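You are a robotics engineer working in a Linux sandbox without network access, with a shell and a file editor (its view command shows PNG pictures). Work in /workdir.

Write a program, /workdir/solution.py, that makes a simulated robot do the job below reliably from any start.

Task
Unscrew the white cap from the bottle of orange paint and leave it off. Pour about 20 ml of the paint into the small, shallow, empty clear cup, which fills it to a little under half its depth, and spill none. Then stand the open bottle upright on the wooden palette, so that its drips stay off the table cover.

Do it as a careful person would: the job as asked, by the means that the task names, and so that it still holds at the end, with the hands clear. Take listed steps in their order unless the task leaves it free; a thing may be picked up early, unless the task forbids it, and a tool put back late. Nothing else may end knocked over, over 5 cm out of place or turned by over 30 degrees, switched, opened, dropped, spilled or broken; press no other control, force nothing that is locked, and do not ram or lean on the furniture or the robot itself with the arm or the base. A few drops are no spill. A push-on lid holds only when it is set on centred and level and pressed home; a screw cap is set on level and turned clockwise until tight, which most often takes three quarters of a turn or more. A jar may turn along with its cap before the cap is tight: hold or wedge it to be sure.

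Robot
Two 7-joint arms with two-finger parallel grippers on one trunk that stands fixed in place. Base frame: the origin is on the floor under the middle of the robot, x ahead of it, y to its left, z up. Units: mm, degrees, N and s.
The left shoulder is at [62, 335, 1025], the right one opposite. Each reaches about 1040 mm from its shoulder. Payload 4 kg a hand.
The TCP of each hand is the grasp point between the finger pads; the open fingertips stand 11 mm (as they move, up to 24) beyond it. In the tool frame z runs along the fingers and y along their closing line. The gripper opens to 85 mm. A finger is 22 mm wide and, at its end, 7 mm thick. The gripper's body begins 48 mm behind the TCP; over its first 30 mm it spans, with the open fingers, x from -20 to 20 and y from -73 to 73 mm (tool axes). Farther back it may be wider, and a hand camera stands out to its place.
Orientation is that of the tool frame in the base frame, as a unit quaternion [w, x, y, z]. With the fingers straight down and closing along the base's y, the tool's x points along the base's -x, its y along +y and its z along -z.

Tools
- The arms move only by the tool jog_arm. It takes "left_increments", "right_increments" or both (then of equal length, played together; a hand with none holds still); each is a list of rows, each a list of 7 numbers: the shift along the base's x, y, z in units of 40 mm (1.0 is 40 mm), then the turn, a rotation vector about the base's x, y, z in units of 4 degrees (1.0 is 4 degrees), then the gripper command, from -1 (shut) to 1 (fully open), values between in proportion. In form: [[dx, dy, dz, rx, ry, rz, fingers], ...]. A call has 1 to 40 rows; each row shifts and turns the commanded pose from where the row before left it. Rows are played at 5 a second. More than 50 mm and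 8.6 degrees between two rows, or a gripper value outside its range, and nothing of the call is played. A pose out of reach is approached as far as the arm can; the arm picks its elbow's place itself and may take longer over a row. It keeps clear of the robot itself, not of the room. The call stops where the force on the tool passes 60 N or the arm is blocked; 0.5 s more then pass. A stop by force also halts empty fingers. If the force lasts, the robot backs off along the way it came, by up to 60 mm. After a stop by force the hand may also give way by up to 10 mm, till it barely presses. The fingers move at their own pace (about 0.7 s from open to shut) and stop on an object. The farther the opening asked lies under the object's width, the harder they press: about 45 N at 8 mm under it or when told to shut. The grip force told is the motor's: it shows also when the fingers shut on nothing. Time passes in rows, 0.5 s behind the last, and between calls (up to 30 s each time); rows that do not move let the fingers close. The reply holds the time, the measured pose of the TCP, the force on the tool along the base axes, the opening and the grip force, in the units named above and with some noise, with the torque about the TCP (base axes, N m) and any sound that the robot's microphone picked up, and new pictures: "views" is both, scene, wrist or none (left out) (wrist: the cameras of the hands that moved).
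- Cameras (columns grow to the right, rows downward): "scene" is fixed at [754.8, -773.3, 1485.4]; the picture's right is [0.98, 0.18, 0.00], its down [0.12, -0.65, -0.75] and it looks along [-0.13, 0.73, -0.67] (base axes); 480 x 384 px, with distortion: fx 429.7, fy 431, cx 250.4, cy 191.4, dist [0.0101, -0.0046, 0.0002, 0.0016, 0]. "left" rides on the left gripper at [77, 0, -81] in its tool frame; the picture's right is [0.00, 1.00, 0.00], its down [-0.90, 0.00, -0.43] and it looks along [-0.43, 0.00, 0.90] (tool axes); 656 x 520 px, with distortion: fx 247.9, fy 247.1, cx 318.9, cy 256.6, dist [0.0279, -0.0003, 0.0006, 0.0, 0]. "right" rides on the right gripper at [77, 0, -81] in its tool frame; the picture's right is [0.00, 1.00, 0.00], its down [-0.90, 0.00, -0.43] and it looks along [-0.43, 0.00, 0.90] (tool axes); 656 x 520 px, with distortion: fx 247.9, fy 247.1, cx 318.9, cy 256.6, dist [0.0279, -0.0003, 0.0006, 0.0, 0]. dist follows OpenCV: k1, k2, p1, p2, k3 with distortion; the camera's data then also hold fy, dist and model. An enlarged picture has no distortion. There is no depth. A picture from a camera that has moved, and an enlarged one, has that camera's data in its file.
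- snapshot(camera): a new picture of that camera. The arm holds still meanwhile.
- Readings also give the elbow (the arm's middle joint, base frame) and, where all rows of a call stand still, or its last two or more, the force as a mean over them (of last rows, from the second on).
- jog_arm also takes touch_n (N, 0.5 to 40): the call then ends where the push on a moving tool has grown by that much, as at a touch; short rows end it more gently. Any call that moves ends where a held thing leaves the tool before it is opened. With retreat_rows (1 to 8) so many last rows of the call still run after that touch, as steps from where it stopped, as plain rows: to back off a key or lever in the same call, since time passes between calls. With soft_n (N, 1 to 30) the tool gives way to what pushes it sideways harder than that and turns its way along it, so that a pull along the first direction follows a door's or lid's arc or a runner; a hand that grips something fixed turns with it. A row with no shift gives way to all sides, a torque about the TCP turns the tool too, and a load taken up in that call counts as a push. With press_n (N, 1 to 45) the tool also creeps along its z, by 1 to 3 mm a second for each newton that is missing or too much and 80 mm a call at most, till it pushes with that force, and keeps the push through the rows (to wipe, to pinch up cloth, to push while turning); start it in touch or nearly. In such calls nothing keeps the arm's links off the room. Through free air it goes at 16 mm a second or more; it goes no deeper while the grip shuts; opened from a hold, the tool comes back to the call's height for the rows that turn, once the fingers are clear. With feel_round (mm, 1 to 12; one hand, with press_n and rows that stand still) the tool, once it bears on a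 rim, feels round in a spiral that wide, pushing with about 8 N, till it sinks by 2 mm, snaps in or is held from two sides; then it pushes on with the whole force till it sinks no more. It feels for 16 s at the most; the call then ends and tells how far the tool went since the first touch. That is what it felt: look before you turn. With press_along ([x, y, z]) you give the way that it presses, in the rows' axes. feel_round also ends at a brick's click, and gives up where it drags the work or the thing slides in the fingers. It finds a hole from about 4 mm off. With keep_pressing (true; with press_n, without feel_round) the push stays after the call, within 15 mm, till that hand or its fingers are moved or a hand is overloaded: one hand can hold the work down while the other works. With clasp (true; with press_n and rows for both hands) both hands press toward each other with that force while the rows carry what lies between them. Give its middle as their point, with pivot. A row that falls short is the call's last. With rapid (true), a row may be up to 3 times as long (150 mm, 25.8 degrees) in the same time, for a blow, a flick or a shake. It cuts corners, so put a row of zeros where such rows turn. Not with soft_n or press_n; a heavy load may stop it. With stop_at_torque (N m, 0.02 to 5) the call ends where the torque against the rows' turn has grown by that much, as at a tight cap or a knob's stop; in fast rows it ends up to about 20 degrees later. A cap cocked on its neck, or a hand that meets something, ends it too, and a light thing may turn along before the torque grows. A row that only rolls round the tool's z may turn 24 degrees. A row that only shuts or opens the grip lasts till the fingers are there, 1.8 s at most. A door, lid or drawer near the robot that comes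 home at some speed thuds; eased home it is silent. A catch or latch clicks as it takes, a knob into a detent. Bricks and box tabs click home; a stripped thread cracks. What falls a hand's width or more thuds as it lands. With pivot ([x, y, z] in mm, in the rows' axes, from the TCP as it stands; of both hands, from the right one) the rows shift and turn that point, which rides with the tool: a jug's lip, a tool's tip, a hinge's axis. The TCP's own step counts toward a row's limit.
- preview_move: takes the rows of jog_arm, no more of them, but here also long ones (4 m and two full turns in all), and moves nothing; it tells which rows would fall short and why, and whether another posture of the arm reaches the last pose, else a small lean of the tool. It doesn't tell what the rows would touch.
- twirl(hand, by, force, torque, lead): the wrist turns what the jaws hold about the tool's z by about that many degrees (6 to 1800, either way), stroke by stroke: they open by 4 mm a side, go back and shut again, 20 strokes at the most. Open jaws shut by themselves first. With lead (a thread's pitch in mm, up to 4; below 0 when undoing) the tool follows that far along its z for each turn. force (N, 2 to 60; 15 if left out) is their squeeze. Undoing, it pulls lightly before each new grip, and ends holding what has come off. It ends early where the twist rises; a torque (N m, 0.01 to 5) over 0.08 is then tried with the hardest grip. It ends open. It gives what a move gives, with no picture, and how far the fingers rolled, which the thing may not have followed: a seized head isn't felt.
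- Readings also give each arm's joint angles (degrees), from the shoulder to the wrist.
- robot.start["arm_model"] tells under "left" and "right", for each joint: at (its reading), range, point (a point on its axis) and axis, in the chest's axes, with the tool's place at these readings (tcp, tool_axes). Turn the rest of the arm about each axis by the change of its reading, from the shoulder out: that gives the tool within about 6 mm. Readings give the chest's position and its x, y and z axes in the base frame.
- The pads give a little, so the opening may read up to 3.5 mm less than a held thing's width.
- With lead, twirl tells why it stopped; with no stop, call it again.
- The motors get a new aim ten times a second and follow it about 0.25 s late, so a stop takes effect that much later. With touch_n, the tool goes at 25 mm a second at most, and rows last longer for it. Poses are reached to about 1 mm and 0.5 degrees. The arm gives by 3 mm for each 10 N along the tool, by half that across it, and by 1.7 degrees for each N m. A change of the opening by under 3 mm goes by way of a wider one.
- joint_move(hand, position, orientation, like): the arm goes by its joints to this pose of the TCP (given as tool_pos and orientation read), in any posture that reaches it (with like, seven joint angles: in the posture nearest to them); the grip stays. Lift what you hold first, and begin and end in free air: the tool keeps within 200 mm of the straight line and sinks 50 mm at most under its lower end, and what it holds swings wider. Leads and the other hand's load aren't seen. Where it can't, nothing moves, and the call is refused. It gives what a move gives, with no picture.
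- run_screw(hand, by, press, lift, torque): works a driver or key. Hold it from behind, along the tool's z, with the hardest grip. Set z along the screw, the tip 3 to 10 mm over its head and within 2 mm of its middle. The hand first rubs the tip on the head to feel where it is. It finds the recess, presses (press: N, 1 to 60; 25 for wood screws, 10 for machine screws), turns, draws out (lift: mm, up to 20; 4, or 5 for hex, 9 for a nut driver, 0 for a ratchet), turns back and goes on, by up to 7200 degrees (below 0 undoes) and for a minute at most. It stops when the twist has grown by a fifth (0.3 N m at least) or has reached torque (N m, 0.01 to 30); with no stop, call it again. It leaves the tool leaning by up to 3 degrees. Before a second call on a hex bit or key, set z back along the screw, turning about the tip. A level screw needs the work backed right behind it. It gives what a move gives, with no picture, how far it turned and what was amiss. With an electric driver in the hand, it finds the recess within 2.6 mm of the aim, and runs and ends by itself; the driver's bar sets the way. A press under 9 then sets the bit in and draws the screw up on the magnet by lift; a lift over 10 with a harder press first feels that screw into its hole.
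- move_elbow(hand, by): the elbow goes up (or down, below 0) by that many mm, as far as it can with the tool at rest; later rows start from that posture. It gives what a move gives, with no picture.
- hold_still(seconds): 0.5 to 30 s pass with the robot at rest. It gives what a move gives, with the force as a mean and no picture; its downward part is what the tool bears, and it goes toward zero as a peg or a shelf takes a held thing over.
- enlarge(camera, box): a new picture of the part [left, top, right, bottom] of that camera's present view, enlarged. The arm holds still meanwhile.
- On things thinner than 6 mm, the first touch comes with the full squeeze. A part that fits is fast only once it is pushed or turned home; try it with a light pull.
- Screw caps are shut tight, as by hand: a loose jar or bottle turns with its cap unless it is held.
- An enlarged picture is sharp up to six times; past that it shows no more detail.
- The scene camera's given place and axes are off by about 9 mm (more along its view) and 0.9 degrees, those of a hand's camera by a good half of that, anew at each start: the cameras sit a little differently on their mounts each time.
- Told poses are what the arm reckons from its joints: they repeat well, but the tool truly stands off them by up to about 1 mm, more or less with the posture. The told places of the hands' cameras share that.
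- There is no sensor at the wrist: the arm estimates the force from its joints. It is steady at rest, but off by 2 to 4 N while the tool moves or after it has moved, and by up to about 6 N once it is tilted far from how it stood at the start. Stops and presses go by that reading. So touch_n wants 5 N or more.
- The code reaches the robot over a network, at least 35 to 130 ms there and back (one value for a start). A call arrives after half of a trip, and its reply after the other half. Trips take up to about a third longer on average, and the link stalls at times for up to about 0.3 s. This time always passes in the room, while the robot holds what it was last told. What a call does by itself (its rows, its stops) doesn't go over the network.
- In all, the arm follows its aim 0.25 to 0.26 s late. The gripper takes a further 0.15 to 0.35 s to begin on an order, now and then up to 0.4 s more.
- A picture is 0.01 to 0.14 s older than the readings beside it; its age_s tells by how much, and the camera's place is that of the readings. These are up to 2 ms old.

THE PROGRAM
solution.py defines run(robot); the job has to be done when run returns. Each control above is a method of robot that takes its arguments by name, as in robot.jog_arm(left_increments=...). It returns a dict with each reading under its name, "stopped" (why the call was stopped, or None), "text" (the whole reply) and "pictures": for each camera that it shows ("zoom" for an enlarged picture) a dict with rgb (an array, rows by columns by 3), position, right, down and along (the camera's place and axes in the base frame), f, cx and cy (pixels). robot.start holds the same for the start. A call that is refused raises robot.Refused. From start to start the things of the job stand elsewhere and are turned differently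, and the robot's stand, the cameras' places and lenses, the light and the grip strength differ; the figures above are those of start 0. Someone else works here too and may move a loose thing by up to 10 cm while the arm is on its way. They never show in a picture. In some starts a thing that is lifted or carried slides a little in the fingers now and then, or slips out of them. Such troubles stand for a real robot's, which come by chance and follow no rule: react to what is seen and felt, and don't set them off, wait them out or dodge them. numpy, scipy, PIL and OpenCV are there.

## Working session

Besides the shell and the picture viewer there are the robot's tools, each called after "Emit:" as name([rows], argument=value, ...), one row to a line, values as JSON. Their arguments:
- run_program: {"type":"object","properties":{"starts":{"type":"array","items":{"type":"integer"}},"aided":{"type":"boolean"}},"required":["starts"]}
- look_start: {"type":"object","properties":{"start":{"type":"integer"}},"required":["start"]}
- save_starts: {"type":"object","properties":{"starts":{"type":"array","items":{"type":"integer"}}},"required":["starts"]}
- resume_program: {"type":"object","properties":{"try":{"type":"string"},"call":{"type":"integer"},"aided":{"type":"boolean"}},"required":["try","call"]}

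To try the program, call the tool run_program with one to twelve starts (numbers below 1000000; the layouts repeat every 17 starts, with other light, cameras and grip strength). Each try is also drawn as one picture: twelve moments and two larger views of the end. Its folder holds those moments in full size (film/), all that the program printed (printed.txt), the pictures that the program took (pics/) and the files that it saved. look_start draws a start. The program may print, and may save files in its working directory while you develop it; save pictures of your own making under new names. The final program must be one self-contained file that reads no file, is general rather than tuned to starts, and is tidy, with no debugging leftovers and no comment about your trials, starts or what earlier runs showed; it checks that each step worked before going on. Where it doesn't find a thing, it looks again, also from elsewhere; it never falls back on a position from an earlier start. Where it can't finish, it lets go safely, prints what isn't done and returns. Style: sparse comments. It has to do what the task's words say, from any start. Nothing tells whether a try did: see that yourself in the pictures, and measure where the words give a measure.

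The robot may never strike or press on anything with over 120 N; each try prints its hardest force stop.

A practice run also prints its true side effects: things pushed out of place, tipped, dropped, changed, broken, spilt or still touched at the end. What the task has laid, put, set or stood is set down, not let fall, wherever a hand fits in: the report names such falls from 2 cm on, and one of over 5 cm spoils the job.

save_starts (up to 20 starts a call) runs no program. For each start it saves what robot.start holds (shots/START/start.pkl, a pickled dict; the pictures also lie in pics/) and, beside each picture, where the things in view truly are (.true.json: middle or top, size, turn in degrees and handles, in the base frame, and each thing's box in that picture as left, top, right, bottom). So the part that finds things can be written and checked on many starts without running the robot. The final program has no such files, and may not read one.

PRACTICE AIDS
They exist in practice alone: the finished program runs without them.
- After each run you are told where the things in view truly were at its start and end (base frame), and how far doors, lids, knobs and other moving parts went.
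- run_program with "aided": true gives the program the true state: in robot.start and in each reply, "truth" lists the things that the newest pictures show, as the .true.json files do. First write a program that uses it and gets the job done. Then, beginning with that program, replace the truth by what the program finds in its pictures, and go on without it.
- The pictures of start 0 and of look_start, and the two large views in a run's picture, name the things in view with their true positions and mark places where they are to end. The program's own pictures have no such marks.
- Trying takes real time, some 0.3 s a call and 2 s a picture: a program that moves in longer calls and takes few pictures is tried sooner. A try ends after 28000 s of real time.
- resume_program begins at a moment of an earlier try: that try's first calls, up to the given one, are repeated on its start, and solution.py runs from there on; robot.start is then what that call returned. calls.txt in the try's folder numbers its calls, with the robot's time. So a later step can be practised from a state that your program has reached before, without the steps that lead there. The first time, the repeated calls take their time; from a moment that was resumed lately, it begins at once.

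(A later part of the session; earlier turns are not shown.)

View /workdir/m.png

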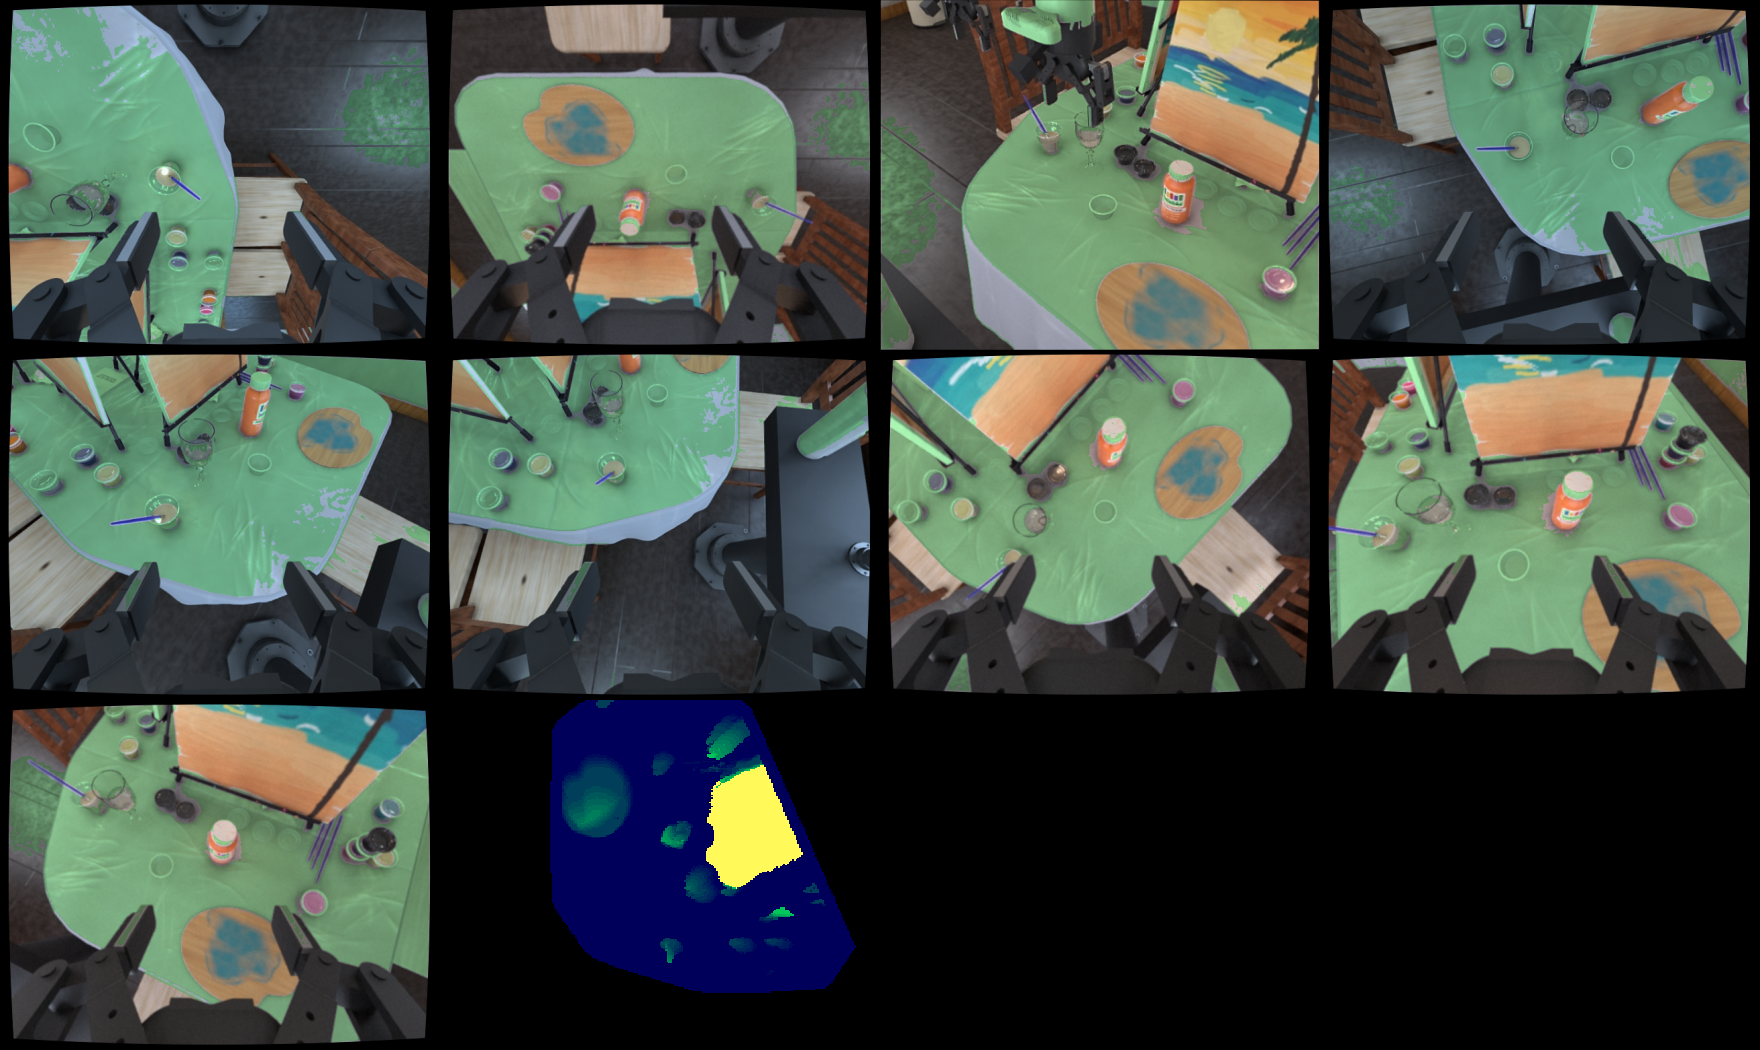

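```bash
cd /workdir && wc -l src/*.py && cat src/f_table.py
```

```text
  112 src/a_head.py
  195 src/b_arm.py
  111 src/c_view.py
   49 src/d_calib.py
  179 src/e_find.py
  305 src/f_table.py
  447 src/g_job.py
   31 src/y_log.py
   18 src/z_inject.py
   29 src/z_survey_dev.py
 1476 total


# ---------------------------------------------------------------- free room

def table_top(views, cells):
    """The cells of a lattice that lie within the largest patch of bare cover."""
    seen = np.array([v.sample(v.cover, above(cells, 0), np.nan) for v in views])
    top = ((seen > 0).sum(0) >= np.maximum(3, 0.7 * np.isfinite(seen).sum(0))).reshape(int(np.sqrt(len(cells))), -1)
    parts, count = ndimage.label(ndimage.binary_opening(top, iterations=3))
    if not count:
        raise Trouble("the table is not to be seen")
    corners = cv2.convexHull(np.argwhere(parts == largest(parts))[:, ::-1].astype(np.int32))
    return cv2.fillConvexPoly(np.zeros(top.shape, np.uint8), corners, 1) > 0


def work_centre(views):
    """The middle of that part of the table which the arms can reach."""
    cells = lattice((0, 0), 1100, 8)
    return cells[table_top(views, cells).ravel() & (length(cells) < 1000)].mean(0)


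class Table:
    """The table top and how high things stand on it, carved from where the pictures show bare cover."""

    CELL, SPAN, LAYER, LAYERS = 5, 620, 10, 16
    LOOSE = {"bottle": (32, 141), "cup": (32, 30), "glass": (36, 152), "cap": (25, 18)}

    def __init__(self, views, centre, places):
        self.places = places
        self.cells = lattice(centre, self.SPAN, self.CELL)
        top = table_top(views, self.cells)
        self.shape = top.shape
        bare = [ndimage.distance_transform_edt(v.cover).astype(np.float32) for v in views]
        self.inset = self.CELL * (ndimage.distance_transform_edt(top) - ndimage.distance_transform_edt(~top))
        self.heights, solid = np.zeros(self.shape), top
        for height in self.LAYER * np.arange(1, self.LAYERS + 1):
            filled = self.inset > 35
            points = above(self.cells[filled.ravel()], height)
            free = sum(v.sample(b, points) * length(points - v.pos) / v.focal[0] > 2.5 for v, b in zip(views, bare))
            filled[filled] = free < (2 if height <= 50 else 1)
            solid = filled & ndimage.binary_dilation(solid)
            if height == 60:
                # The canvas on the easel has free room under it.
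                solid |= ndimage.binary_opening(filled, iterations=7)
            self.heights[solid] = height
        parts, count = ndimage.label(solid)
        if count:
            self.heights[parts == largest(parts)] = np.inf
        self.forget(centre, 0)

    def forget(self, place, reach):
        """Takes a thing that is tracked by itself out of the carved heights."""
        parts, _ = ndimage.label(self.heights > 0)
        away = length(self.cells - place[:2]).reshape(self.shape)
        own = np.isin(parts, parts[away < 0.7 * reach]) & (away < reach)
        self.heights[own | ~np.isin(parts, parts[away > reach + 35])] = 0
        self.distances = np.array([self.CELL * ndimage.distance_transform_edt(self.heights <= self.LAYER * k)
                                   for k in range(self.LAYERS + 1)], np.float32)

    def cell(self, points):
        index = np.clip(np.rint((points[..., :2] - self.cells[0]) / self.CELL).astype(int), 0, self.shape[0] - 1)
        return index[..., 1], index[..., 0]

    def inside(self, points):
        return self.inset[self.cell(points)]

    def gap(self, balls, ignore=()):
        """The least distance from balls to anything that reaches up to their undersides."""
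        under = balls[..., 2] - balls[..., 3] - TABLE
        layer = np.clip((under - 15) // self.LAYER, 0, self.LAYERS).astype(int)
        gaps = self.distances[(layer, *self.cell(balls))] - self.CELL / 2
        for name, (radius, height) in self.LOOSE.items():
            if name in self.places and name not in ignore:
                near = length(balls[..., :2] - self.places[name]) - radius
                gaps = np.where(under < height + 7, np.minimum(gaps, near), gaps)
        return (gaps - balls[..., 3]).min(-1)


# ---------------------------------------------------------------- planning
# A station is (x, y, az): where the upright bottle is, and which way the right hand points at it.

BEARINGS = np.arange(-70.0, 111.0, 10.0)
STATION_SCALE = np.array([1, 1, 2.5])
POUR_TILTS = (0, 20, 40, 60, 80, 100)
CLOSE, WIDE = (410, 460, 520), (520, 600, 700)


def stations_at(places, bearings=BEARINGS):
    stations = np.empty(np.broadcast_shapes(np.shape(places)[:-1], np.shape(bearings)) + (3,))
    stations[..., :2], stations[..., 2] = np.asarray(places)[..., :2], bearings
    return stations


def grip_pose(stations, lift=0.0, back=0.0):
    az = stations[..., 2]
    return above(stations, GRIP_HEIGHT + lift) - (GRIP_AHEAD + back) * heading(az), tool_frame(az, GRIP_PITCH)


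def pour_stations(cup):
    return np.vstack([stations_at(above(cup, 0) + STAND_OFF * heading(BEARINGS + side)) for side in (-90, 90)])


def cup_side(cup, station):
    """1 where the cup is on the hand's left, -1 where it is on its right."""
    return np.sign(wrap(bearing(cup - station[:2]) - station[2]))


def pour_pose(cup, station, tilt, seat=(0, 0, 0, 0)):
    """The hand that has rolled the bottle toward the cup by tilt, with the lip over it from 50 degrees on."""
    az, side = station[2], cup_side(cup, station)
    rot = turn(-side * tilt * heading(az)) @ tool_frame(az, GRIP_PITCH)
    foot, axis = held_bottle(np.zeros(3), rot, seat)
    lip = foot + BOTTLE_HEIGHT * axis + NECK_RADIUS * slant(az + 90 * side, -tilt)
    upright = grip_pose(station, CARRY_HEIGHT + seat[2] * np.cos(np.radians(tilt)))[0]
    over = above(cup, 0) + 2 * heading(az + 90 * side) - lip
    over[2] = upright[2] - 6 * ramp(tilt, 60, 75)
    return upright + (over - upright) * ramp(tilt, 0, 50), rot


def tilt_step(tilt, volume, rate):
    """Degrees to tip next: back from a gush, none while it runs, and little once the first drop has come."""
    if rate > 1:
        return -2 if rate > 4 else 0
    if tilt < 70:
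        return 4
    return 0.4 if volume > 0.02 else 1


def sees_pour(view_from, cup, station):
    return abs(wrap(view_from - station[2] - 70 * cup_side(cup, station))) < 68


def bottle_balls(pos, rot):
    foot, axis = held_bottle(pos, rot, np.zeros(4))
    return balls_along(foot + 20 * axis, foot + 105 * axis, 4, 34)


def legs(route, longest):
    for a, b in zip(route, route[1:]):
        count = int(np.ceil(length((b - a) * STATION_SCALE) / longest))
        yield from np.linspace(a, b, count + 1)[1:]


def toll(margin):
    return (30 / (np.maximum(margin, 0) + 2)) ** 2


class Planner:
    """Chooses where the hands work and how the bottle gets there; margins are mm of room or reach."""

    STEP, SPAN = 12, 552

    def __init__(self, table, left, right):
        self.table, self.left, self.right = table, left, right
        places = lattice(table.cells.mean(0), self.SPAN, self.STEP)
        stations = stations_at(places[:, None]).reshape(-1, 3)
        self.nodes = stations[(table.inside(stations) > 35) & (right.slack(*grip_pose(stations)) > -6)]
        index = np.rint((self.nodes - self.nodes[0]) / [self.STEP, self.STEP, 10])
        self.links = spatial.cKDTree(index).query_pairs(1.8, output_type="ndarray").T
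        self.tree = spatial.cKDTree(self.nodes * STATION_SCALE)

    def hand_margin(self, pos, rot, opening, ignore=("bottle",)):
        """The wrist stays near the table, which keeps it off the chairs."""
        return least(self.table.gap(hand_balls(pos, rot, opening), ignore), self.right.slack(pos, rot),
                     self.table.inside(pos - self.right.hand * rot[..., 2]) + 260)

    def carry_margin(self, stations):
        bottle = with_radius(above(stations, CARRY_HEIGHT + 32)[..., None, :], 32)
        return least(self.hand_margin(*grip_pose(stations, 5), 62), self.table.gap(bottle, ("bottle",)),
                     self.table.inside(stations) - 40)

    def grasp_margin(self, stations):
        poses = [grip_pose(stations, lift, back) for lift, back in ((0, 0), (0, 35), (0, 70), (150, 70))]
        return least(*(self.hand_margin(*pose, 85) for pose in poses))

    def pour_margin(self, cup, station):
        poses, ignore = [pour_pose(cup, station, tilt) for tilt in POUR_TILTS], ("bottle", "cup")
        return min(min(self.hand_margin(*pose, 62, ignore), self.table.gap(bottle_balls(*pose), ignore))
                   for pose in poses)

    def route(self, start, goals, penalties):
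        """The cheapest way from a station to one of several goals, as a list of stations."""
        margin = self.carry_margin(self.nodes)
        a, b = self.links[:, (margin[self.links] > -6).all(0)]
        cost = length((self.nodes[a] - self.nodes[b]) * STATION_SCALE) * (1 + (toll(margin[a]) + toll(margin[b])) / 2)
        graph = sparse.csr_matrix((cost, (a, b)), shape=(len(margin),) * 2)
        first = self.tree.query(start * STATION_SCALE)[1]
        costs, before = csgraph.dijkstra(graph, False, first, return_predecessors=True)
        offsets, ends = self.tree.query(goals * STATION_SCALE)
        totals = np.where(offsets < 25, costs[ends] + penalties, np.inf)
        if not np.isfinite(totals.min()):
            raise Trouble("there is no clear way for the bottle")
        best = np.argmin(totals)
        path, node = [goals[best]], ends[best]
        while node >= 0:
            path.append(self.nodes[node])
            node = before[node]
        return self.straighten([start] + path[::-1])

    def straighten(self, path):
        def cost(a, b):
            span = length((b - a) * STATION_SCALE)
            return span * (1 + toll(self.carry_margin(np.linspace(a, b, int(span / 6) + 2))).mean())

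        run = np.cumsum([0] + [cost(a, b) for a, b in zip(path, path[1:])])
        kept = [0]
        while kept[-1] < len(path) - 1:
            i = kept[-1]
            kept.append(next(j for j in range(len(path) - 1, i, -1) if cost(path[i], path[j]) <= run[j] - run[i] + 1))
        return np.array([path[i] for i in kept])

    @staticmethod
    def penalty(margin):
        return np.where(margin > 2, 150 * toll(margin), np.inf)

    def grasp(self):
        goals = stations_at(self.table.places["bottle"])
        roomiest = self.nodes[np.argmax(self.carry_margin(self.nodes))]
        return self.route(roomiest, goals, self.penalty(self.grasp_margin(goals)))[-1]

    def to_uncap(self, start):
        goals = np.vstack([start, self.nodes])
        cap, down = above(goals, CAP_GRIP_HEIGHT), tool_frame(0.0, 90.0)
        swept = with_radius(cap[:, None] + np.outer([25, 90, 180], UP), [50, 75, 100])
        margin = least(self.carry_margin(goals), self.table.gap(swept, ("bottle",)) - 10,
                       self.left.slack(cap, down), self.left.slack(above(goals, FLY_HEIGHT), down) + 10,
                       length(goals[:, :2] - self.table.places["palette"]) - 170)
        return self.route(start, goals, self.penalty(margin))

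    def to_pour(self, start):
        cup = self.table.places["cup"]
        goals, (_, _, sides, watch) = pour_stations(cup), self.lookouts(cup, CLOSE)
        margin = [min(self.pour_margin(cup, g), watch[sees_pour(sides, cup, g)].max(initial=-1)) for g in goals]
        hidden = np.array([cup_side(cup, g) < 0 for g in goals])
        return self.route(start, goals, self.penalty(np.array(margin)) + 1500 * hidden)

    def to_palette(self, start):
        palette = self.table.places["palette"]
        goals = stations_at(lattice(palette, 20, 20)[:, None]).reshape(-1, 3)
        return self.route(start, goals, self.penalty(self.grasp_margin(goals)) + 10 * length(goals[:, :2] - palette))

    def swept_by(self, route, pouring=False):
        """Balls that the right arm and the bottle pass through along a route."""
        poses = [grip_pose(station) for station in (route[0], *legs(route, 40))]
        if pouring:
            poses += [pour_pose(self.table.places["cup"], route[-1], tilt) for tilt in POUR_TILTS]
        return np.vstack([part for pose in poses for part in (self.right.balls(*pose), bottle_balls(*pose))])

    def cap_rest(self, start, tried):
        """A bare spot for the cap, near by but out of the way of what is still to come."""
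        to_come = self.swept_by([start])
        with contextlib.suppress(Trouble):
            route = self.to_pour(start)
            to_come = np.vstack([self.swept_by(route, True), self.swept_by(self.to_palette(route[-1]))])
        places = lattice(start, 420, 12)
        rot = tool_frame(bearing(above(places, 0) - self.left.shoulder), 90.0)
        pos = above(places, CAP_GRIP_HEIGHT - CAP_FOOT)
        hand, cap = hand_balls(pos, rot, 70), with_radius(above(places, 25)[:, None], 25)
        margin = least(self.table.gap(hand), self.table.gap(cap), self.table.inside(places) - 50,
                       self.left.slack(pos, rot), self.left.slack(above(places, FLY_HEIGHT), rot),
                       gap_between(hand, self.swept_by([start])) - 20,
                       length(places - self.table.places["palette"]) - 180,
                       *(length(places - place) - 100 for place in (self.table.places["cup"], *tried)))
        costs = self.penalty(margin) + 60 * toll(gap_between(cap, to_come)) + 0.6 * length(places - start[:2])
        if not np.isfinite(costs.min()):
            raise Trouble("there is no bare spot for the cap")
        return pos[np.argmin(costs)], rot[np.argmin(costs)]

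    def lookouts(self, place, distances, right=None):
        """Poses from which the left camera sees a place, with the side that they see it from and their margins."""
        target = above(place, 15)
        sides = bearing(self.left.shoulder - target) + np.arange(-100, 101, 10)
        side, distance, rise, droop = np.array(list(itertools.product(sides, distances, (40, 47, 54), (-20, -8, 4)))).T
        rot = tool_frame(side + 180, rise + droop)
        camera = target + distance[:, None] * slant(side, rise)
        pos = camera - rot @ CAMERA_MOUNT
        arm, sight = self.left.balls(pos, rot), balls_along(target + 80 * slant(side, rise), camera, 8, 20)
        margin = least(self.left.slack(pos, rot), self.table.gap(arm) - 40, self.table.gap(sight, ("bottle",)) + 10,
                       (arm[:, :-2, 2] - arm[:, :-2, 3]).min(-1) - TABLE - 185, 780 - length(pos[:, :2]))
        if right is not None:
            margin = least(margin, gap_between(arm, right) - 30)
        liking = 60 - (distance - distances[0]) / 12 - abs(droop + 8) / 3 - abs(side - sides.mean()) / 8
        return pos, rot, side, least(margin, liking)

    def flight(self, arm, pos, rot):
        """A way through free air, straight or bowed upward or sideways, and its margin."""
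        other = self.left if arm is self.right else self.right
        share = np.linspace(0, 1, 9)[1:, None]
        rots = turn(share * turn_between(arm.rot, rot)) @ arm.rot
        home = unit((pos + arm.pos) * [-1, -1, 0])
        bows = np.array([up * UP + back * home for up in (0, 70, 140) for back in (0, 100, -100, 200)])
        paths = arm.pos + share * (pos - arm.pos) + bows[:, None] * np.sin(np.pi * share)
        balls = arm.balls(paths, rots)
        margin = least(self.table.gap(balls), gap_between(balls, other.body()), arm.slack(paths, rots) + 20, 40)
        margin = margin[:, :-1].min(1)
        best = np.argmax(margin - length(bows) / 20)
        return list(zip(paths[best], rots)), margin[best]

    def staging(self, station):
        """A roomy pose in free air in which the right arm can take up its posture for a station."""
        pos, rot = above(lattice(self.right.pos, 300, 30), 330), grip_pose(station)[1]
        balls = self.right.balls(pos, rot)
        room = least(self.table.gap(balls), gap_between(balls, self.left.body()),
                     3 * self.right.slack(pos, rot), 220)
        return pos[np.argmax(room - length(pos - grip_pose(station)[0]) / 5)], rot
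```

```bash
cd /workdir && cat src/g_job.py
```

```text
# ---------------------------------------------------------------- the job

SURVEY = ((520, 90, 1130, 40, 64), (450, 170, 1010, 0, 40), (500, 330, 1090, -30, 54))
APPROACH = ((150, 70), (0, 70), (0, 35), (0, 0))
SEAT_TO_WORK, SEAT_TO_CARRY = (10, 5, 8, 7), (10, 5, 22, 10)


class Job:
    def __init__(self, robot):
        self.rig = Rig(robot)
        self.left, self.right = self.rig.left, self.rig.right
        self.table = self.planner = self.station = None
        self.places = {}
        self.seat, self.seat_bias, self.seat_limits = np.zeros(4), np.zeros(4), SEAT_TO_WORK
        self.capped, self.tilt, self.poured, self.parked = True, 0.0, 0.0, False

    # ---- looking

    def survey(self):
        rig = self.rig
        views = [View(rig.robot.start["pictures"][name], camera) for name, camera in rig.cameras.items()]
        focus = views[0].on_level(views[0].centre, 40)
        middle = (self.left.pos[1] + self.right.pos[1]) / 2
        for arm, side in ((self.left, 1), (self.right, -1)):
            for x, y, z, az, pitch in SURVEY:
                rot = tool_frame(bearing(focus - arm.shoulder) + side * az, pitch)
                arm.roll_toward(rot)
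                arm.move(arm.within_reach(np.array([x, middle + side * y, z], float), rot), rot)
                views.append(rig.look(arm.side))
            rig.cameras[arm.side].locate([v for v in views if v.camera.name == arm.side], arm.pos, arm.rot)
            log("survey", arm)
        self.left.swing(self.left.pos, self.left.rot)
        for camera in rig.cameras.values():
            camera.balance(views)
        calibrate(views, list(rig.cameras.values()))
        centre = work_centre(views)
        self.table = Table(views, centre, self.places)
        self.planner = Planner(self.table, self.left, self.right)
        for name, (finder, enough, _) in FINDERS.items():
            place, quality = finder(views, centre, 520)
            log("found", name, place, quality)
            if quality > enough:
                self.places[name] = place
            else:
                self.search(name, centre, 520)
        self.table.forget(self.places["bottle"], 62)
        self.table.forget(self.places["palette"], 168)
        self.right.swing(*self.planner.staging(self.planner.grasp()))
        log("staged", self.right, self.left)

    def search(self, name, centre, span):
        """Looks for a thing from other sides. Only the wine glass, which is just in the way, may be absent."""
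        finder, enough, _ = FINDERS[name]
        views = [self.rig.look("scene"), self.rig.look("right")] if name in ("palette", "glass") else []
        for offset in (0, 55, -55):
            aim = bearing(self.left.shoulder - above(centre, 0)) + offset
            self.watch(centre, WIDE, self.right.body(), lambda side: abs(wrap(side - aim)) < 25)
            views.append(self.rig.look("left"))
            place, quality = finder(views, centre, span)
            log("search", name, place, quality)
            if quality > enough:
                self.places[name] = place
                return
        if name != "glass":
            raise Trouble(f"the {name} is not to be found")

    def screens(self, view):
        """Balls that may hide the table from a camera."""
        arms = [arm.body() for arm in (self.left, self.right) if arm.side != view.camera.name]
        return np.vstack([*arms, with_radius(above(self.places["bottle"], np.array([25, 55, 85, 120])), 36)])

    def showing(self, views, name, place):
        marks = above(place, FINDERS[name][2]) + 22 * circle(8)
        return [v for v in views if name == "palette" or v.shows(marks, self.screens(v)).all()]

    def has_moved(self, views, *names):
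        """Looks for things at their places, then round about if they are gone, and tells whether any has moved."""
        moved = False
        for name in set(names) & set(self.places):
            finder, enough, _ = FINDERS[name]
            clear = self.showing(views, name, self.places[name])
            if not clear:
                continue
            place, quality = finder(clear, self.places[name], 4)
            if quality < enough / 2:
                place, quality = finder(clear, self.places[name], 115)
            log("  relook", name, "".join(v.camera.name[0] for v in clear), place, quality, length(place - self.places[name]))
            # A palette that is partly hidden seems to have shifted.
            slack = 10 + (170 * (1 - quality) if name == "palette" else 0)
            if quality > enough and length(place - self.places[name]) > slack and self.showing(clear, name, place):
                self.places[name], moved = place, True
                log("MOVED", name)
        return moved

    def is_on_palette(self, place):
        ring = above(place, PALETTE_THICKNESS) + np.vstack([r * circle(36) for r in (42, 50, 58)])
        board = bare = 0.0
        for view in map(self.rig.look, self.rig.cameras):
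            shown = ring[view.shows(ring, self.screens(view))]
            board, bare = board + view.sample(view.palette, shown).sum(), bare + view.sample(view.cover, shown).sum()
        log("on palette", board, bare)
        return board > 10 + 6 * bare

    def fly(self, arm, pos, rot):
        if arm.is_at(pos, rot):
            return
        arm.roll_toward(rot)
        if not arm.follow(self.planner.flight(arm, pos, rot)[0]) and not arm.is_at(pos, rot):
            log("SWING", arm, pos)
            arm.swing(pos, rot)
        if not arm.is_at(pos, rot):
            arm.go(pos, rot)
        arm.raise_elbow()
        log("fly", arm)

    def watch(self, place, distances, swept, suits=np.isfinite):
        """Takes the left camera to where it sees a place from a side that suits, out of the right arm's way."""
        pos, rot, side, margin = self.planner.lookouts(place, distances, swept)
        merit = np.minimum(margin, 45) + margin / 4 - length(pos - self.left.pos) / 30
        merit += 100 * (suits(side) & (margin > 0))
        for i in np.argsort(-merit)[:200]:
            merit[i] += 1000 + 3 * min(self.planner.flight(self.left, pos[i], rot[i])[1], 25)
        for _ in range(3):
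            best = np.argmax(merit)
            log("watch", margin[best], self.planner.flight(self.left, pos[best], rot[best])[1])
            with contextlib.suppress(Trouble):
                return self.fly(self.left, pos[best], rot[best])
            merit[length(pos - pos[best]) < 150] = -np.inf
        raise Trouble("the left hand finds no place to watch from")

    # ---- the bottle in the right hand

    def floor(self):
        return PALETTE_THICKNESS * (length(self.station[:2] - self.places["palette"]) < 125)

    def take_bottle(self):
        right = self.right
        for attempt in range(6):
            stages = APPROACH[2:]
            if self.station is None:
                if attempt:
                    self.search("bottle", self.places["bottle"], 200)
                station, stages = self.planner.grasp(), APPROACH[1:]
                self.watch(station, CLOSE, np.vstack([right.balls(*grip_pose(station, *s)) for s in APPROACH]))
                self.fly(right, *grip_pose(station, *APPROACH[0]))
                self.station = station
            if self.approach(stages) and self.close_on_bottle():
                return
            self.withdraw()
        raise Trouble("the bottle could not be gripped")

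    def approach(self, stages):
        """Brings the open hand round the bottle, as long as each look shows it about where it was."""
        for lift, back in stages:
            views = [self.rig.look("left"), self.rig.look("right")]
            place, quality = find_bottle(views, self.places["bottle"], 115)
            log("  relook", "bottle", place, quality, length(place - self.places["bottle"]))
            if quality < FINDERS["bottle"][1]:
                return False
            shift, self.places["bottle"] = length(place - self.places["bottle"]), place
            if self.has_moved(views, "cup", "glass") or shift > 18:
                return False
            self.station = stations_at(place, self.station[2])
            if self.right.move(*grip_pose(self.station, lift + self.floor(), back), step=20):
                return False
        return self.look_at_seat()[1] > 0.15

    def look_at_seat(self):
        expected = self.seat + self.seat_bias
        return find_seat(self.rig.look("right"), self.right.pos, self.right.rot, self.capped, expected)

    def close_on_bottle(self):
        self.right.open_to(0)
        if self.capped:
            self.seat_bias = self.look_at_seat()[0] * [0, 1, 1, 0]
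        log("closed", self.right, self.seat_bias)
        return self.is_seated() and abs(self.seat[0]) < 8

    def release(self):
        """Opens the right hand and backs it off the bottle."""
        self.right.open_to(85)
        self.seat = np.zeros(4)
        forward = heading(self.station[2])
        ahead = (above(self.station, 0) - self.right.pos) @ forward
        self.right.go(self.right.pos - max(APPROACH[0][1] + GRIP_AHEAD - ahead, 0) * forward, step=20)

    def withdraw(self):
        self.release()
        self.right.go(above(self.right.pos, GRIP_HEIGHT + APPROACH[0][0]))
        self.station = None

    def is_seated(self):
        """Measures how the bottle sits in the hand, and tells whether that is still good."""
        seat, quality = self.look_at_seat()
        self.seat = seat - self.seat_bias
        log("  seat", self.seat, quality, self.right)
        return self.right.holds(2 * BOTTLE_RADIUS) and quality > 0.15 and (abs(self.seat) < self.seat_limits).all()

    def set_down(self):
        right = self.right
        pos, rot = grip_pose(self.station, self.floor() + max(self.seat[2], 0))
        if right.pos[2] > pos[2] + 7:
            right.move(pos + 5 * UP, rot, step=8)
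        if right.pos[2] > pos[2]:
            right.move(pos - 2 * UP, rot, step=3, touch_n=7)
        self.places["bottle"] = held_bottle(right.pos, right.rot, self.seat * [1, 0, 0, 0])[0][:2]
        log("set down", right)

    def take_anew(self):
        log("SLIP")
        self.set_down()
        self.release()
        self.take_bottle()

    def carry(self, plan, watch, *names):
        """Carries the bottle leg by leg, and plans anew after a slip or when one of the named things has moved."""
        for _ in range(12):
            route = plan(self.station)
            log("route", route)
            watch(route)
            if self.has_moved([self.rig.look("left")], *names):
                continue
            if all(self.carry_to(station) and not self.has_moved([self.rig.look("left")], *names)
                   for station in (route[0], *legs(route, 50))):
                return
        raise Trouble("the bottle could not be carried to its place")

    def carry_to(self, station):
        right, pose = self.right, grip_pose(station, CARRY_HEIGHT + max(self.seat[2], 0))
        stopped = right.move(*pose, step=17)
        arrived = right.is_at(*pose)
        if not arrived:
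            log("SHORT", right, stopped)
            az = bearing(right.rot[:, 2])
            station = stations_at(right.pos + GRIP_AHEAD * heading(az), az)
        self.station, self.places["bottle"] = station, station[:2]
        if not self.is_seated():
            self.take_anew()
            return False
        if stopped:
            raise Trouble(f"the bottle has met something on its way: {stopped}")
        right.raise_elbow()
        return arrived

    # ---- the cap

    def uncap(self):
        left, planner = self.left, self.planner
        self.take_bottle()
        if length(planner.to_uncap(self.station)[-1] - self.station) > 1:
            self.carry(planner.to_uncap, lambda route: self.watch(route[-1], CLOSE, planner.swept_by(route)),
                       "cup", "glass", "palette")
            self.set_down()
        top = above(self.places["bottle"], FLY_HEIGHT)
        self.fly(left, top, tool_frame(bearing(top - left.shoulder), 90.0))
        for _ in range(4):
            if self.unscrew():
                self.capped = False
                self.put_cap_down()
                return
            left.open_to(70)
            left.go(top)
            if not self.is_seated():
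                self.take_anew()
        raise Trouble("the cap does not come off")

    def unscrew(self):
        left, place = self.left, held_bottle(self.right.pos, self.right.rot, self.seat)[0]
        left.roll_toward(tool_frame(self.station[2], 90.0), 100, 180)
        left.open_to(70)
        left.go(above(place, CAP_GRIP_HEIGHT + 25))
        left.go(above(place, CAP_GRIP_HEIGHT), step=10)
        log("at cap", left)
        self.rig.call("twirl", hand="left", by=-720, force=45, lead=-3, torque=2)
        log("twirl", left)
        if not left.holds(CAP_WIDTH):
            return False
        left.grip = SHUT
        return not left.move(left.pos + 18 * UP, step=5, touch_n=10) and left.holds(CAP_WIDTH) and self.is_open()

    def is_open(self):
        view = self.rig.look("right")
        foot, axis = held_bottle(self.right.pos, self.right.rot, self.seat + self.seat_bias)
        neck = foot + np.outer([129, 132, 135], axis) - NECK_RADIUS * heading(self.station[2])
        log("open", view.sample(view.orange, neck).mean())
        return view.sample(view.orange, neck).mean() > 0.5

    def put_cap_down(self):
        """Lowers the cap by feel onto a bare spot, and onto another one if something is in the way."""
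        left, tried = self.left, []
        left.move(above(left.pos, FLY_HEIGHT))
        while left.holds(CAP_WIDTH):
            if len(tried) == 3:
                raise Trouble("the cap could not be put down")
            pos, rot = self.planner.cap_rest(self.station, tried)
            tried.append(pos[:2])
            with contextlib.suppress(Trouble):
                self.fly(left, above(pos, FLY_HEIGHT), rot)
                left.go(pos + 8 * UP, rot, step=10, touch_n=10)
                left.move(pos - 3 * UP, rot, step=3, touch_n=6)
                log("cap down", left)
                left.open_to(70)
                self.places["cap"] = pos[:2]
            left.go(above(left.pos, FLY_HEIGHT))
        if "cap" not in self.places:
            print("The cap has slipped out of the hand.")
        left.open_to(85)

    # ---- pouring

    def pour(self):
        def watch(route):
            cup = self.places["cup"]
            self.watch(cup, CLOSE, self.planner.swept_by(route, True), lambda side: sees_pour(side, cup, route[-1]))

        for _ in range(5):
            self.carry(self.planner.to_pour, watch, "cup", "glass")
            corners = self.rig.look("left").project(above(self.places["cup"], 25) + 58 * circle(16))
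            box = np.r_[corners.min(0), corners.max(0)].round().astype(int).tolist()
            place, quality = centre_rim(self.rig.zoom("left", box), self.places["cup"])
            log("rim", place, quality)
            if quality > 0.1:
                self.places["cup"] = place
                seated = self.fill(box, 0.5 * quality)
                self.roll_to(0)
                if not seated:
                    self.take_anew()
                if self.poured > WANTED - 2.5:
                    break
            else:
                self.search("cup", self.places["cup"], 130)
        log("poured", self.poured)
        if abs(self.poured - WANTED) > 4:
            raise Trouble(f"the cup holds about {self.poured:.0f} ml")

    def roll_to(self, tilt, sweep=4.0):
        tilts = np.linspace(self.tilt, tilt, int(abs(tilt - self.tilt) // 8) + 2)[1:]
        poses = [pour_pose(self.places["cup"], self.station, t, self.seat) for t in tilts]
        stopped = self.right.follow(poses, step=20, sweep=sweep)
        self.tilt = tilt
        if stopped or not self.right.is_at(*poses[-1]):
            log("ROLL", self.right, stopped, poses[-1][0])
            raise Trouble(f"the bottle could not be tipped: {stopped or 'out of reach'}")

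    def fill(self, box, least_rim):
        """Tips the bottle bit by bit while watching the cup; tells whether it stayed seated in the hand."""
        for tilt in (25, 48):
            self.roll_to(tilt)
            if not self.is_seated():
                return False
        cup, limit, readings = self.places["cup"], POUR_TILTS[-1], []
        while self.tilt < limit:
            view = self.rig.zoom("left", box)
            if rim_quality(view, cup) < least_rim:
                log("RIM LOST", rim_quality(view, cup))
                break
            readings.append((self.rig.last["time"], paint_in_cup(view, cup)))
            (then, before), (now, volume) = readings[-3:][0], readings[-1]
            rate = (volume - before) / max(now - then, 1)
            log("pour", now, self.tilt, volume, rate, rim_quality(view, cup), self.right.reading("opening"))
            if volume + 1.9 + 0.7 * rate > WANTED:
                break
            if volume > 1.1 * self.poured + 1:
                limit = min(limit, self.tilt + 8)
            elif not self.is_seated():
                return False
            self.roll_to(self.tilt + tilt_step(self.tilt, volume, rate))
        self.roll_to(self.tilt - 16, 8)
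        self.rig.wait(4)
        self.poured = paint_in_cup(self.rig.zoom("left", box), cup)
        return self.is_seated()

    # ---- the palette

    def stand_on_palette(self):
        def watch(route):
            self.watch(self.places["palette"], WIDE, self.planner.swept_by(route))

        self.seat_limits = SEAT_TO_CARRY
        for _ in range(4):
            self.carry(self.planner.to_palette, watch, "palette", "glass")
            if self.is_on_palette(self.station):
                self.set_down()
                self.withdraw()
                self.parked = self.is_on_palette(self.find_standing())
                if self.parked:
                    return
                self.take_bottle()
            self.search("palette", self.places["palette"], 150)
        raise Trouble("the bottle does not stand on the palette")

    def find_standing(self):
        place, quality = find_bottle([self.rig.look("left"), self.rig.look("right")], self.places["bottle"], 60)
        log("standing", place, quality)
        if quality < FINDERS["bottle"][1]:
            raise Trouble("the bottle does not stand upright")
        return place

    def let_go(self):
        """Stands the bottle up, puts the cap down and clears both hands, as far as that can be done."""
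        def right_the_bottle():
            if self.tilt:
                self.roll_to(0)

        def clear_left():
            if not self.capped and self.left.holds(CAP_WIDTH):
                self.put_cap_down()
            self.left.open_to(85)
            self.left.go(above(self.left.pos, max(FLY_HEIGHT, self.left.pos[2] - TABLE)))

        def save_the_cover():
            if not self.capped and self.right.holds(2 * BOTTLE_RADIUS):
                self.stand_on_palette()

        def clear_right():
            if self.station is not None:
                if self.right.grip == SHUT:
                    self.set_down()
                self.withdraw()

        for step in (right_the_bottle, clear_left, save_the_cover, clear_right):
                step()

    def left_undone(self):
        steps = {"taking the cap off": not self.capped, "pouring 20 ml": abs(self.poured - WANTED) <= 4,
                 "standing the bottle on the palette": self.parked}
        return [step for step, done in steps.items() if not done]


def run(robot):
    job = Job(robot)
    try:
        job.survey()
        job.uncap()
        job.pour()
        job.stand_on_palette()
    except Exception as trouble:
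        log("TROUBLE", __import__("traceback").format_exc()[-290:])
        job.let_go()
        print(f"Trouble: {trouble}")
    if job.left_undone():
        print(f"Not done: {', '.join(job.left_undone())}.")
    else:
        print(f"Done: the cap is off, the cup holds about {job.poured:.1f} ml and the bottle stands on the palette.")
```

```bash
cd /workdir && cat src/a_head.py src/b_arm.py
```

```text
"""Unscrew the paint bottle, pour 20 ml into the portion cup and stand the bottle on the palette.

The right hand holds the bottle from the side and carries it just above the table. The left hand
takes the cap off and keeps watch with its camera. Units: mm, degrees, ml.
"""
import contextlib
import itertools
from functools import cached_property, partial

import cv2
import numpy as np
from scipy import ndimage, optimize, sparse, spatial
from scipy.sparse import csgraph
from scipy.spatial.transform import Rotation

TABLE = 760.0
BOTTLE_RADIUS, BOTTLE_HEIGHT = 30.8, 138.0
NECK_RADIUS, CAP_WIDTH, CAP_FOOT = 19.0, 49.0, 123.0
CUP_RIM, CUP_HEIGHT = 29.5, 27.5
CUP_FLOOR, CUP_FLOOR_RADIUS, CUP_FLARE = 1.2, 21.0, 0.243
PALETTE_AREA, PALETTE_THICKNESS = 48000.0, 4.0
WANTED = 20.0

GRIP_HEIGHT, GRIP_AHEAD, GRIP_PITCH = 74.0, 4.0, 6.0
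CAP_GRIP_HEIGHT = 146.0
CARRY_HEIGHT, FLY_HEIGHT = 16.0, 240.0
STAND_OFF = 82.0

UP = np.array([0.0, 0.0, 1.0])
OPEN, SHUT = 1.0, -1.0
CAMERA_MOUNT = np.array([77.0, 0.0, -81.0])


class Trouble(Exception):
    pass


# ---------------------------------------------------------------- geometry

def heading(az):
    a = np.radians(az)
    return np.stack([np.cos(a), np.sin(a), np.zeros_like(a)], axis=-1)


def slant(az, rise):
    rise = np.radians(rise)[..., None]
    return heading(az) * np.cos(rise) + UP * np.sin(rise)


def circle(count):
    return heading(np.arange(count) * 360.0 / count)


def bearing(v):
    return np.degrees(np.arctan2(v[..., 1], v[..., 0]))


def wrap(angle):
    return (angle + 180.0) % 360.0 - 180.0


def length(v):
    return np.sqrt(np.einsum("...i,...i", v, v))


def unit(v):
    return v / length(v)[..., None]


def ramp(value, low, high):
    return np.clip((value - low) / (high - low), 0, 1)


def least(*values):
    return np.min(np.broadcast_arrays(*values), axis=0)


def above(place, height):
    place = np.asarray(place, float)
    return np.stack(np.broadcast_arrays(place[..., 0], place[..., 1], TABLE + height), axis=-1)


def lattice(centre, span, step):
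    offsets = np.arange(-span, span + 1e-6, step)
    return np.asarray(centre)[:2] + np.stack(np.meshgrid(offsets, offsets), -1).reshape(-1, 2)


def largest(parts):
    return np.bincount(parts.ravel())[1:].argmax() + 1


def turn(rotvec):
    return Rotation.from_rotvec(np.radians(rotvec)).as_matrix()


def turn_between(start, end):
    return np.degrees(Rotation.from_matrix(end @ start.T).as_rotvec())


def tool_frame(az, pitch):
    """Fingers pointing along az and down by pitch, closing level, with the camera on top."""
    y, z = np.broadcast_arrays(heading(az - 90.0), slant(az, -pitch))
    return np.stack([np.cross(y, z), y, z], axis=-1)


def climb(score, start, steps):
    """The best point near start, and its score."""
    start = np.asarray(start, float)
    simplex = np.vstack([start, start + np.diag(steps)])
    fit = optimize.minimize(lambda x: -score(x), start, method="Nelder-Mead",
                            options={"initial_simplex": simplex, "xatol": 0.1, "fatol": 1e-3})
    return fit.x, -fit.fun


# ---------------------------------------------------------------- arms

def hand_balls(pos, rot, opening):
    """Balls (x, y, z, radius) that together enclose a hand and its wrist."""
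    half = opening / 2
    pairs = [(0, half + 5, 8, 12), (0, half + 6, -12, 12), (0, half + 17, -35, 18), (0, 52, -62, 18),
             (0, 52, -85, 18), (55, 25, -155, 26)]
    balls = np.array(pairs + [(x, -y, z, r) for x, y, z, r in pairs] + [
        (0, 0, -75, 28), (-35, 0, -103, 20), (80, 0, -100, 20), (0, 0, -125, 40), (0, 0, -170, 47),
        (0, 0, -215, 47), (0, 0, -260, 47), (0, 0, -310, 56)], float)
    return with_radius(pos[..., None, :] + balls[:, :3] @ np.swapaxes(rot, -1, -2), balls[:, 3])


def with_radius(centres, radius):
    return np.concatenate([centres, np.broadcast_to(radius, centres.shape[:-1])[..., None]], axis=-1)


def balls_along(start, end, count, radius):
    share = np.linspace(0, 1, count)[:, None]
    return with_radius(start[..., None, :] * (1 - share) + end[..., None, :] * share, radius)


def gap_between(balls, others):
    gaps = [(length(balls[..., :3] - other[:3]) - balls[..., 3]).min(-1) - other[3] for other in others.reshape(-1, 4)]
    return np.min(gaps, axis=0)


class Arm:
    """One arm: its readings, its kinematics and its moves."""

    def __init__(self, rig, side):
        self.rig, self.side, self.grip = rig, side, OPEN
        start = rig.robot.start
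        model = start["arm_model"][side]
        chest, axes = np.array(start["chest position"]), np.array(start["chest axes"])
        self.zero, self.limits = np.array(model["at"]), np.array(model["range"])
        self.points = chest + np.array(model["point"]) @ axes
        self.axes = unit(np.array(model["axis"]) @ axes)
        self.zero_pose = chest + np.array(model["tcp"]) @ axes, (np.array(model["tool_axes"]) @ axes).T
        self.shoulder = self.points[1]
        self.upper = length(self.points[3] - self.points[1])
        self.fore = length(self.points[5] - self.points[3])
        self.hand = length(self.zero_pose[0] - self.points[5])

    def reading(self, name):
        return np.array(self.rig.last[f"{self.side}_{name}"], float)

    @property
    def pos(self):
        return self.reading("tool_pos")

    @property
    def rot(self):
        return Rotation.from_quat(np.roll(self.reading("orientation"), -1)).as_matrix()

    def holds(self, width):
        return self.reading("grasp_force") > 3 and -5.5 < self.reading("opening") - width < 3

    def forward(self, joints):
        pos, rot = self.zero_pose
        steps = turn(self.axes * (joints - self.zero)[:, None])
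        for point, step in zip(self.points[::-1], steps[::-1]):
            pos, rot = point + step @ (pos - point), step @ rot
        return pos, rot

    def posture(self, pos, rot):
        """Joint angles for a pose, with the elbow up and the wrist's rolls near their middle."""
        def error(joints):
            p, r = self.forward(joints)
            return np.r_[p - pos, 3 * turn_between(r, rot), joints[2]]
        swing = wrap(bearing(pos - self.hand * rot[:, 2] - self.shoulder)) * self.axes[0, 2]
        fits = [optimize.least_squares(error, [swing, 45, 0, 100, 0, bend, 0], bounds=self.limits.T)
                for bend in (-60, 60)]
        return min(fits, key=lambda f: f.cost + np.abs(f.x[[4, 6]]).sum() / 100).x

    def wrist_and_elbow(self, pos, rot):
        wrist = pos - self.hand * rot[..., 2]
        arm = wrist - self.shoulder
        span = length(arm)[..., None]
        along = (span ** 2 + self.upper ** 2 - self.fore ** 2) / (2 * span)
        rise = np.sqrt(np.maximum(self.upper ** 2 - along ** 2, 0))
        arm = arm / span
        return wrist, self.shoulder + along * arm + rise * unit(UP - arm[..., 2:] * arm)

    def balls(self, pos, rot, opening=85):
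        wrist, elbow = self.wrist_and_elbow(pos, rot)
        return np.concatenate([hand_balls(pos, rot, opening), balls_along(wrist, elbow, 5, 60),
                               balls_along(elbow, self.shoulder, 5, 60)], -2)

    def body(self):
        return self.balls(self.pos, self.rot, self.reading("opening"))

    def slack(self, pos, rot):
        """Roughly how many mm a pose lies inside the arm's comfortable reach (below 0: outside)."""
        wrist, elbow = self.wrist_and_elbow(pos, rot)
        arm = wrist - self.shoulder
        bend = np.degrees(np.arccos(np.clip((unit(wrist - elbow) * rot[..., 2]).sum(-1), -1, 1)))
        return least(self.upper + self.fore - 8 - length(arm), length(arm) - 275,
                     length(arm[..., :2]) - 190, 4 * (112 - bend))

    def within_reach(self, pos, rot):
        """The nearest position toward or away from the shoulder that has some slack."""
        outward = unit((pos - self.hand * rot[:, 2] - self.shoulder) * [1, 1, 0])
        line = pos + np.outer(sorted(range(-300, 301, 10), key=abs), outward)
        return line[np.argmax(self.slack(line, rot) > 10)]

    def play(self, rows, **options):
        for i in range(0, len(rows), 40):
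            chunk = np.array(rows[i:i + 40], float).tolist()
            stopped = self.rig.call("jog_arm", **{f"{self.side}_increments": chunk}, **options)["stopped"]
            if stopped:
                return stopped
        return None

    def follow(self, poses, step=30.0, sweep=7.0, **options):
        """Moves through (position, rotation) poses and returns why it was stopped, if it was."""
        pos, rot, rows = self.pos, self.rot, []
        for goal, facing in poses:
            shift, swing = goal - pos, turn_between(rot, facing)
            count = int(np.ceil(max(length(shift) / step, length(swing) / sweep, 1)))
            rows += [[*shift / count / 40, *swing / count / 4, self.grip]] * count
            pos, rot = goal, facing
        return self.play(rows + [[0] * 6 + [self.grip]], **options)

    def move(self, pos, rot=None, **options):
        return self.follow([(pos, self.rot if rot is None else rot)], **options)

    def is_at(self, pos, rot):
        return length(self.pos - pos) < 4 and length(turn_between(self.rot, rot)) < 2.5

    def go(self, pos, rot=None, **options):
        """A move that has to arrive."""
        rot = self.rot if rot is None else rot
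        for _ in range(2):
            stopped = self.move(pos, rot, **options)
            if self.is_at(pos, rot):
                return
            if stopped:
                break
        log("go failed", self, pos, self.rig.last["text"][:600])
        raise Trouble(f"the {self.side} hand did not get where it should: {stopped or 'out of reach'}")

    def swing(self, pos, rot):
        """Goes to a pose in free air by the joints, into a posture with room to work in."""
        try:
            self.rig.call("joint_move", hand=self.side, position=pos.tolist(), like=self.posture(pos, rot).tolist(),
                          orientation=np.roll(Rotation.from_matrix(rot).as_quat(), 1).tolist())
        except self.rig.robot.Refused:
            self.move(pos, rot)

    def roll_toward(self, rot, last_joint=0.0, period=360):
        """Rolls the hand toward a rotation, the way round that brings the last joint nearest an angle."""
        here, now = self.rot, self.reading("joint angles")[6]
        z, y = here[:, 2], here[:, 1]
        roll = np.degrees(np.arctan2(np.cross(y, rot[:, 1]) @ z, y @ rot[:, 1])) + period * np.arange(-2, 3)
        joint = now + roll * np.sign(self.axes[6] @ self.zero_pose[1][:, 2])
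        roll = roll[np.argmin(abs(joint - last_joint) + 1000 * (abs(joint) > 168))]
        if abs(roll) > 60 or period < 360:
            count = int(abs(roll) // 18) + 1
            self.play([[0, 0, 0, *z * roll / count / 4, self.grip]] * count + [[0] * 6 + [self.grip]])

    def raise_elbow(self):
        sag = self.wrist_and_elbow(self.pos, self.rot)[1][2] - self.reading("elbow")[2]
        if sag > 70:
            self.rig.call("move_elbow", hand=self.side, by=float(sag - 10))

    def open_to(self, width):
        self.grip = width / 42.5 - 1
        self.play([[0] * 6 + [self.grip]] * 2)


class Rig:
    """The robot with its latest readings, its arms and its cameras."""

    def __init__(self, robot):
        self.robot, self.last = robot, robot.start
        self.left, self.right = Arm(self, "left"), Arm(self, "right")
        self.cameras = {name: Camera(name) for name in ("scene", "left", "right")}

    def call(self, name, **arguments):
        reply = getattr(self.robot, name)(**arguments)
        if "left_tool_pos" in reply:
            self.last = reply
        return reply

    def wait(self, seconds):
        self.call("hold_still", seconds=seconds)

    def look(self, camera):
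        return View(self.call("snapshot", camera=camera)["pictures"][camera], self.cameras[camera])

    def zoom(self, camera, box):
        return View(self.call("enlarge", camera=camera, box=box)["pictures"]["zoom"], self.cameras[camera])
```

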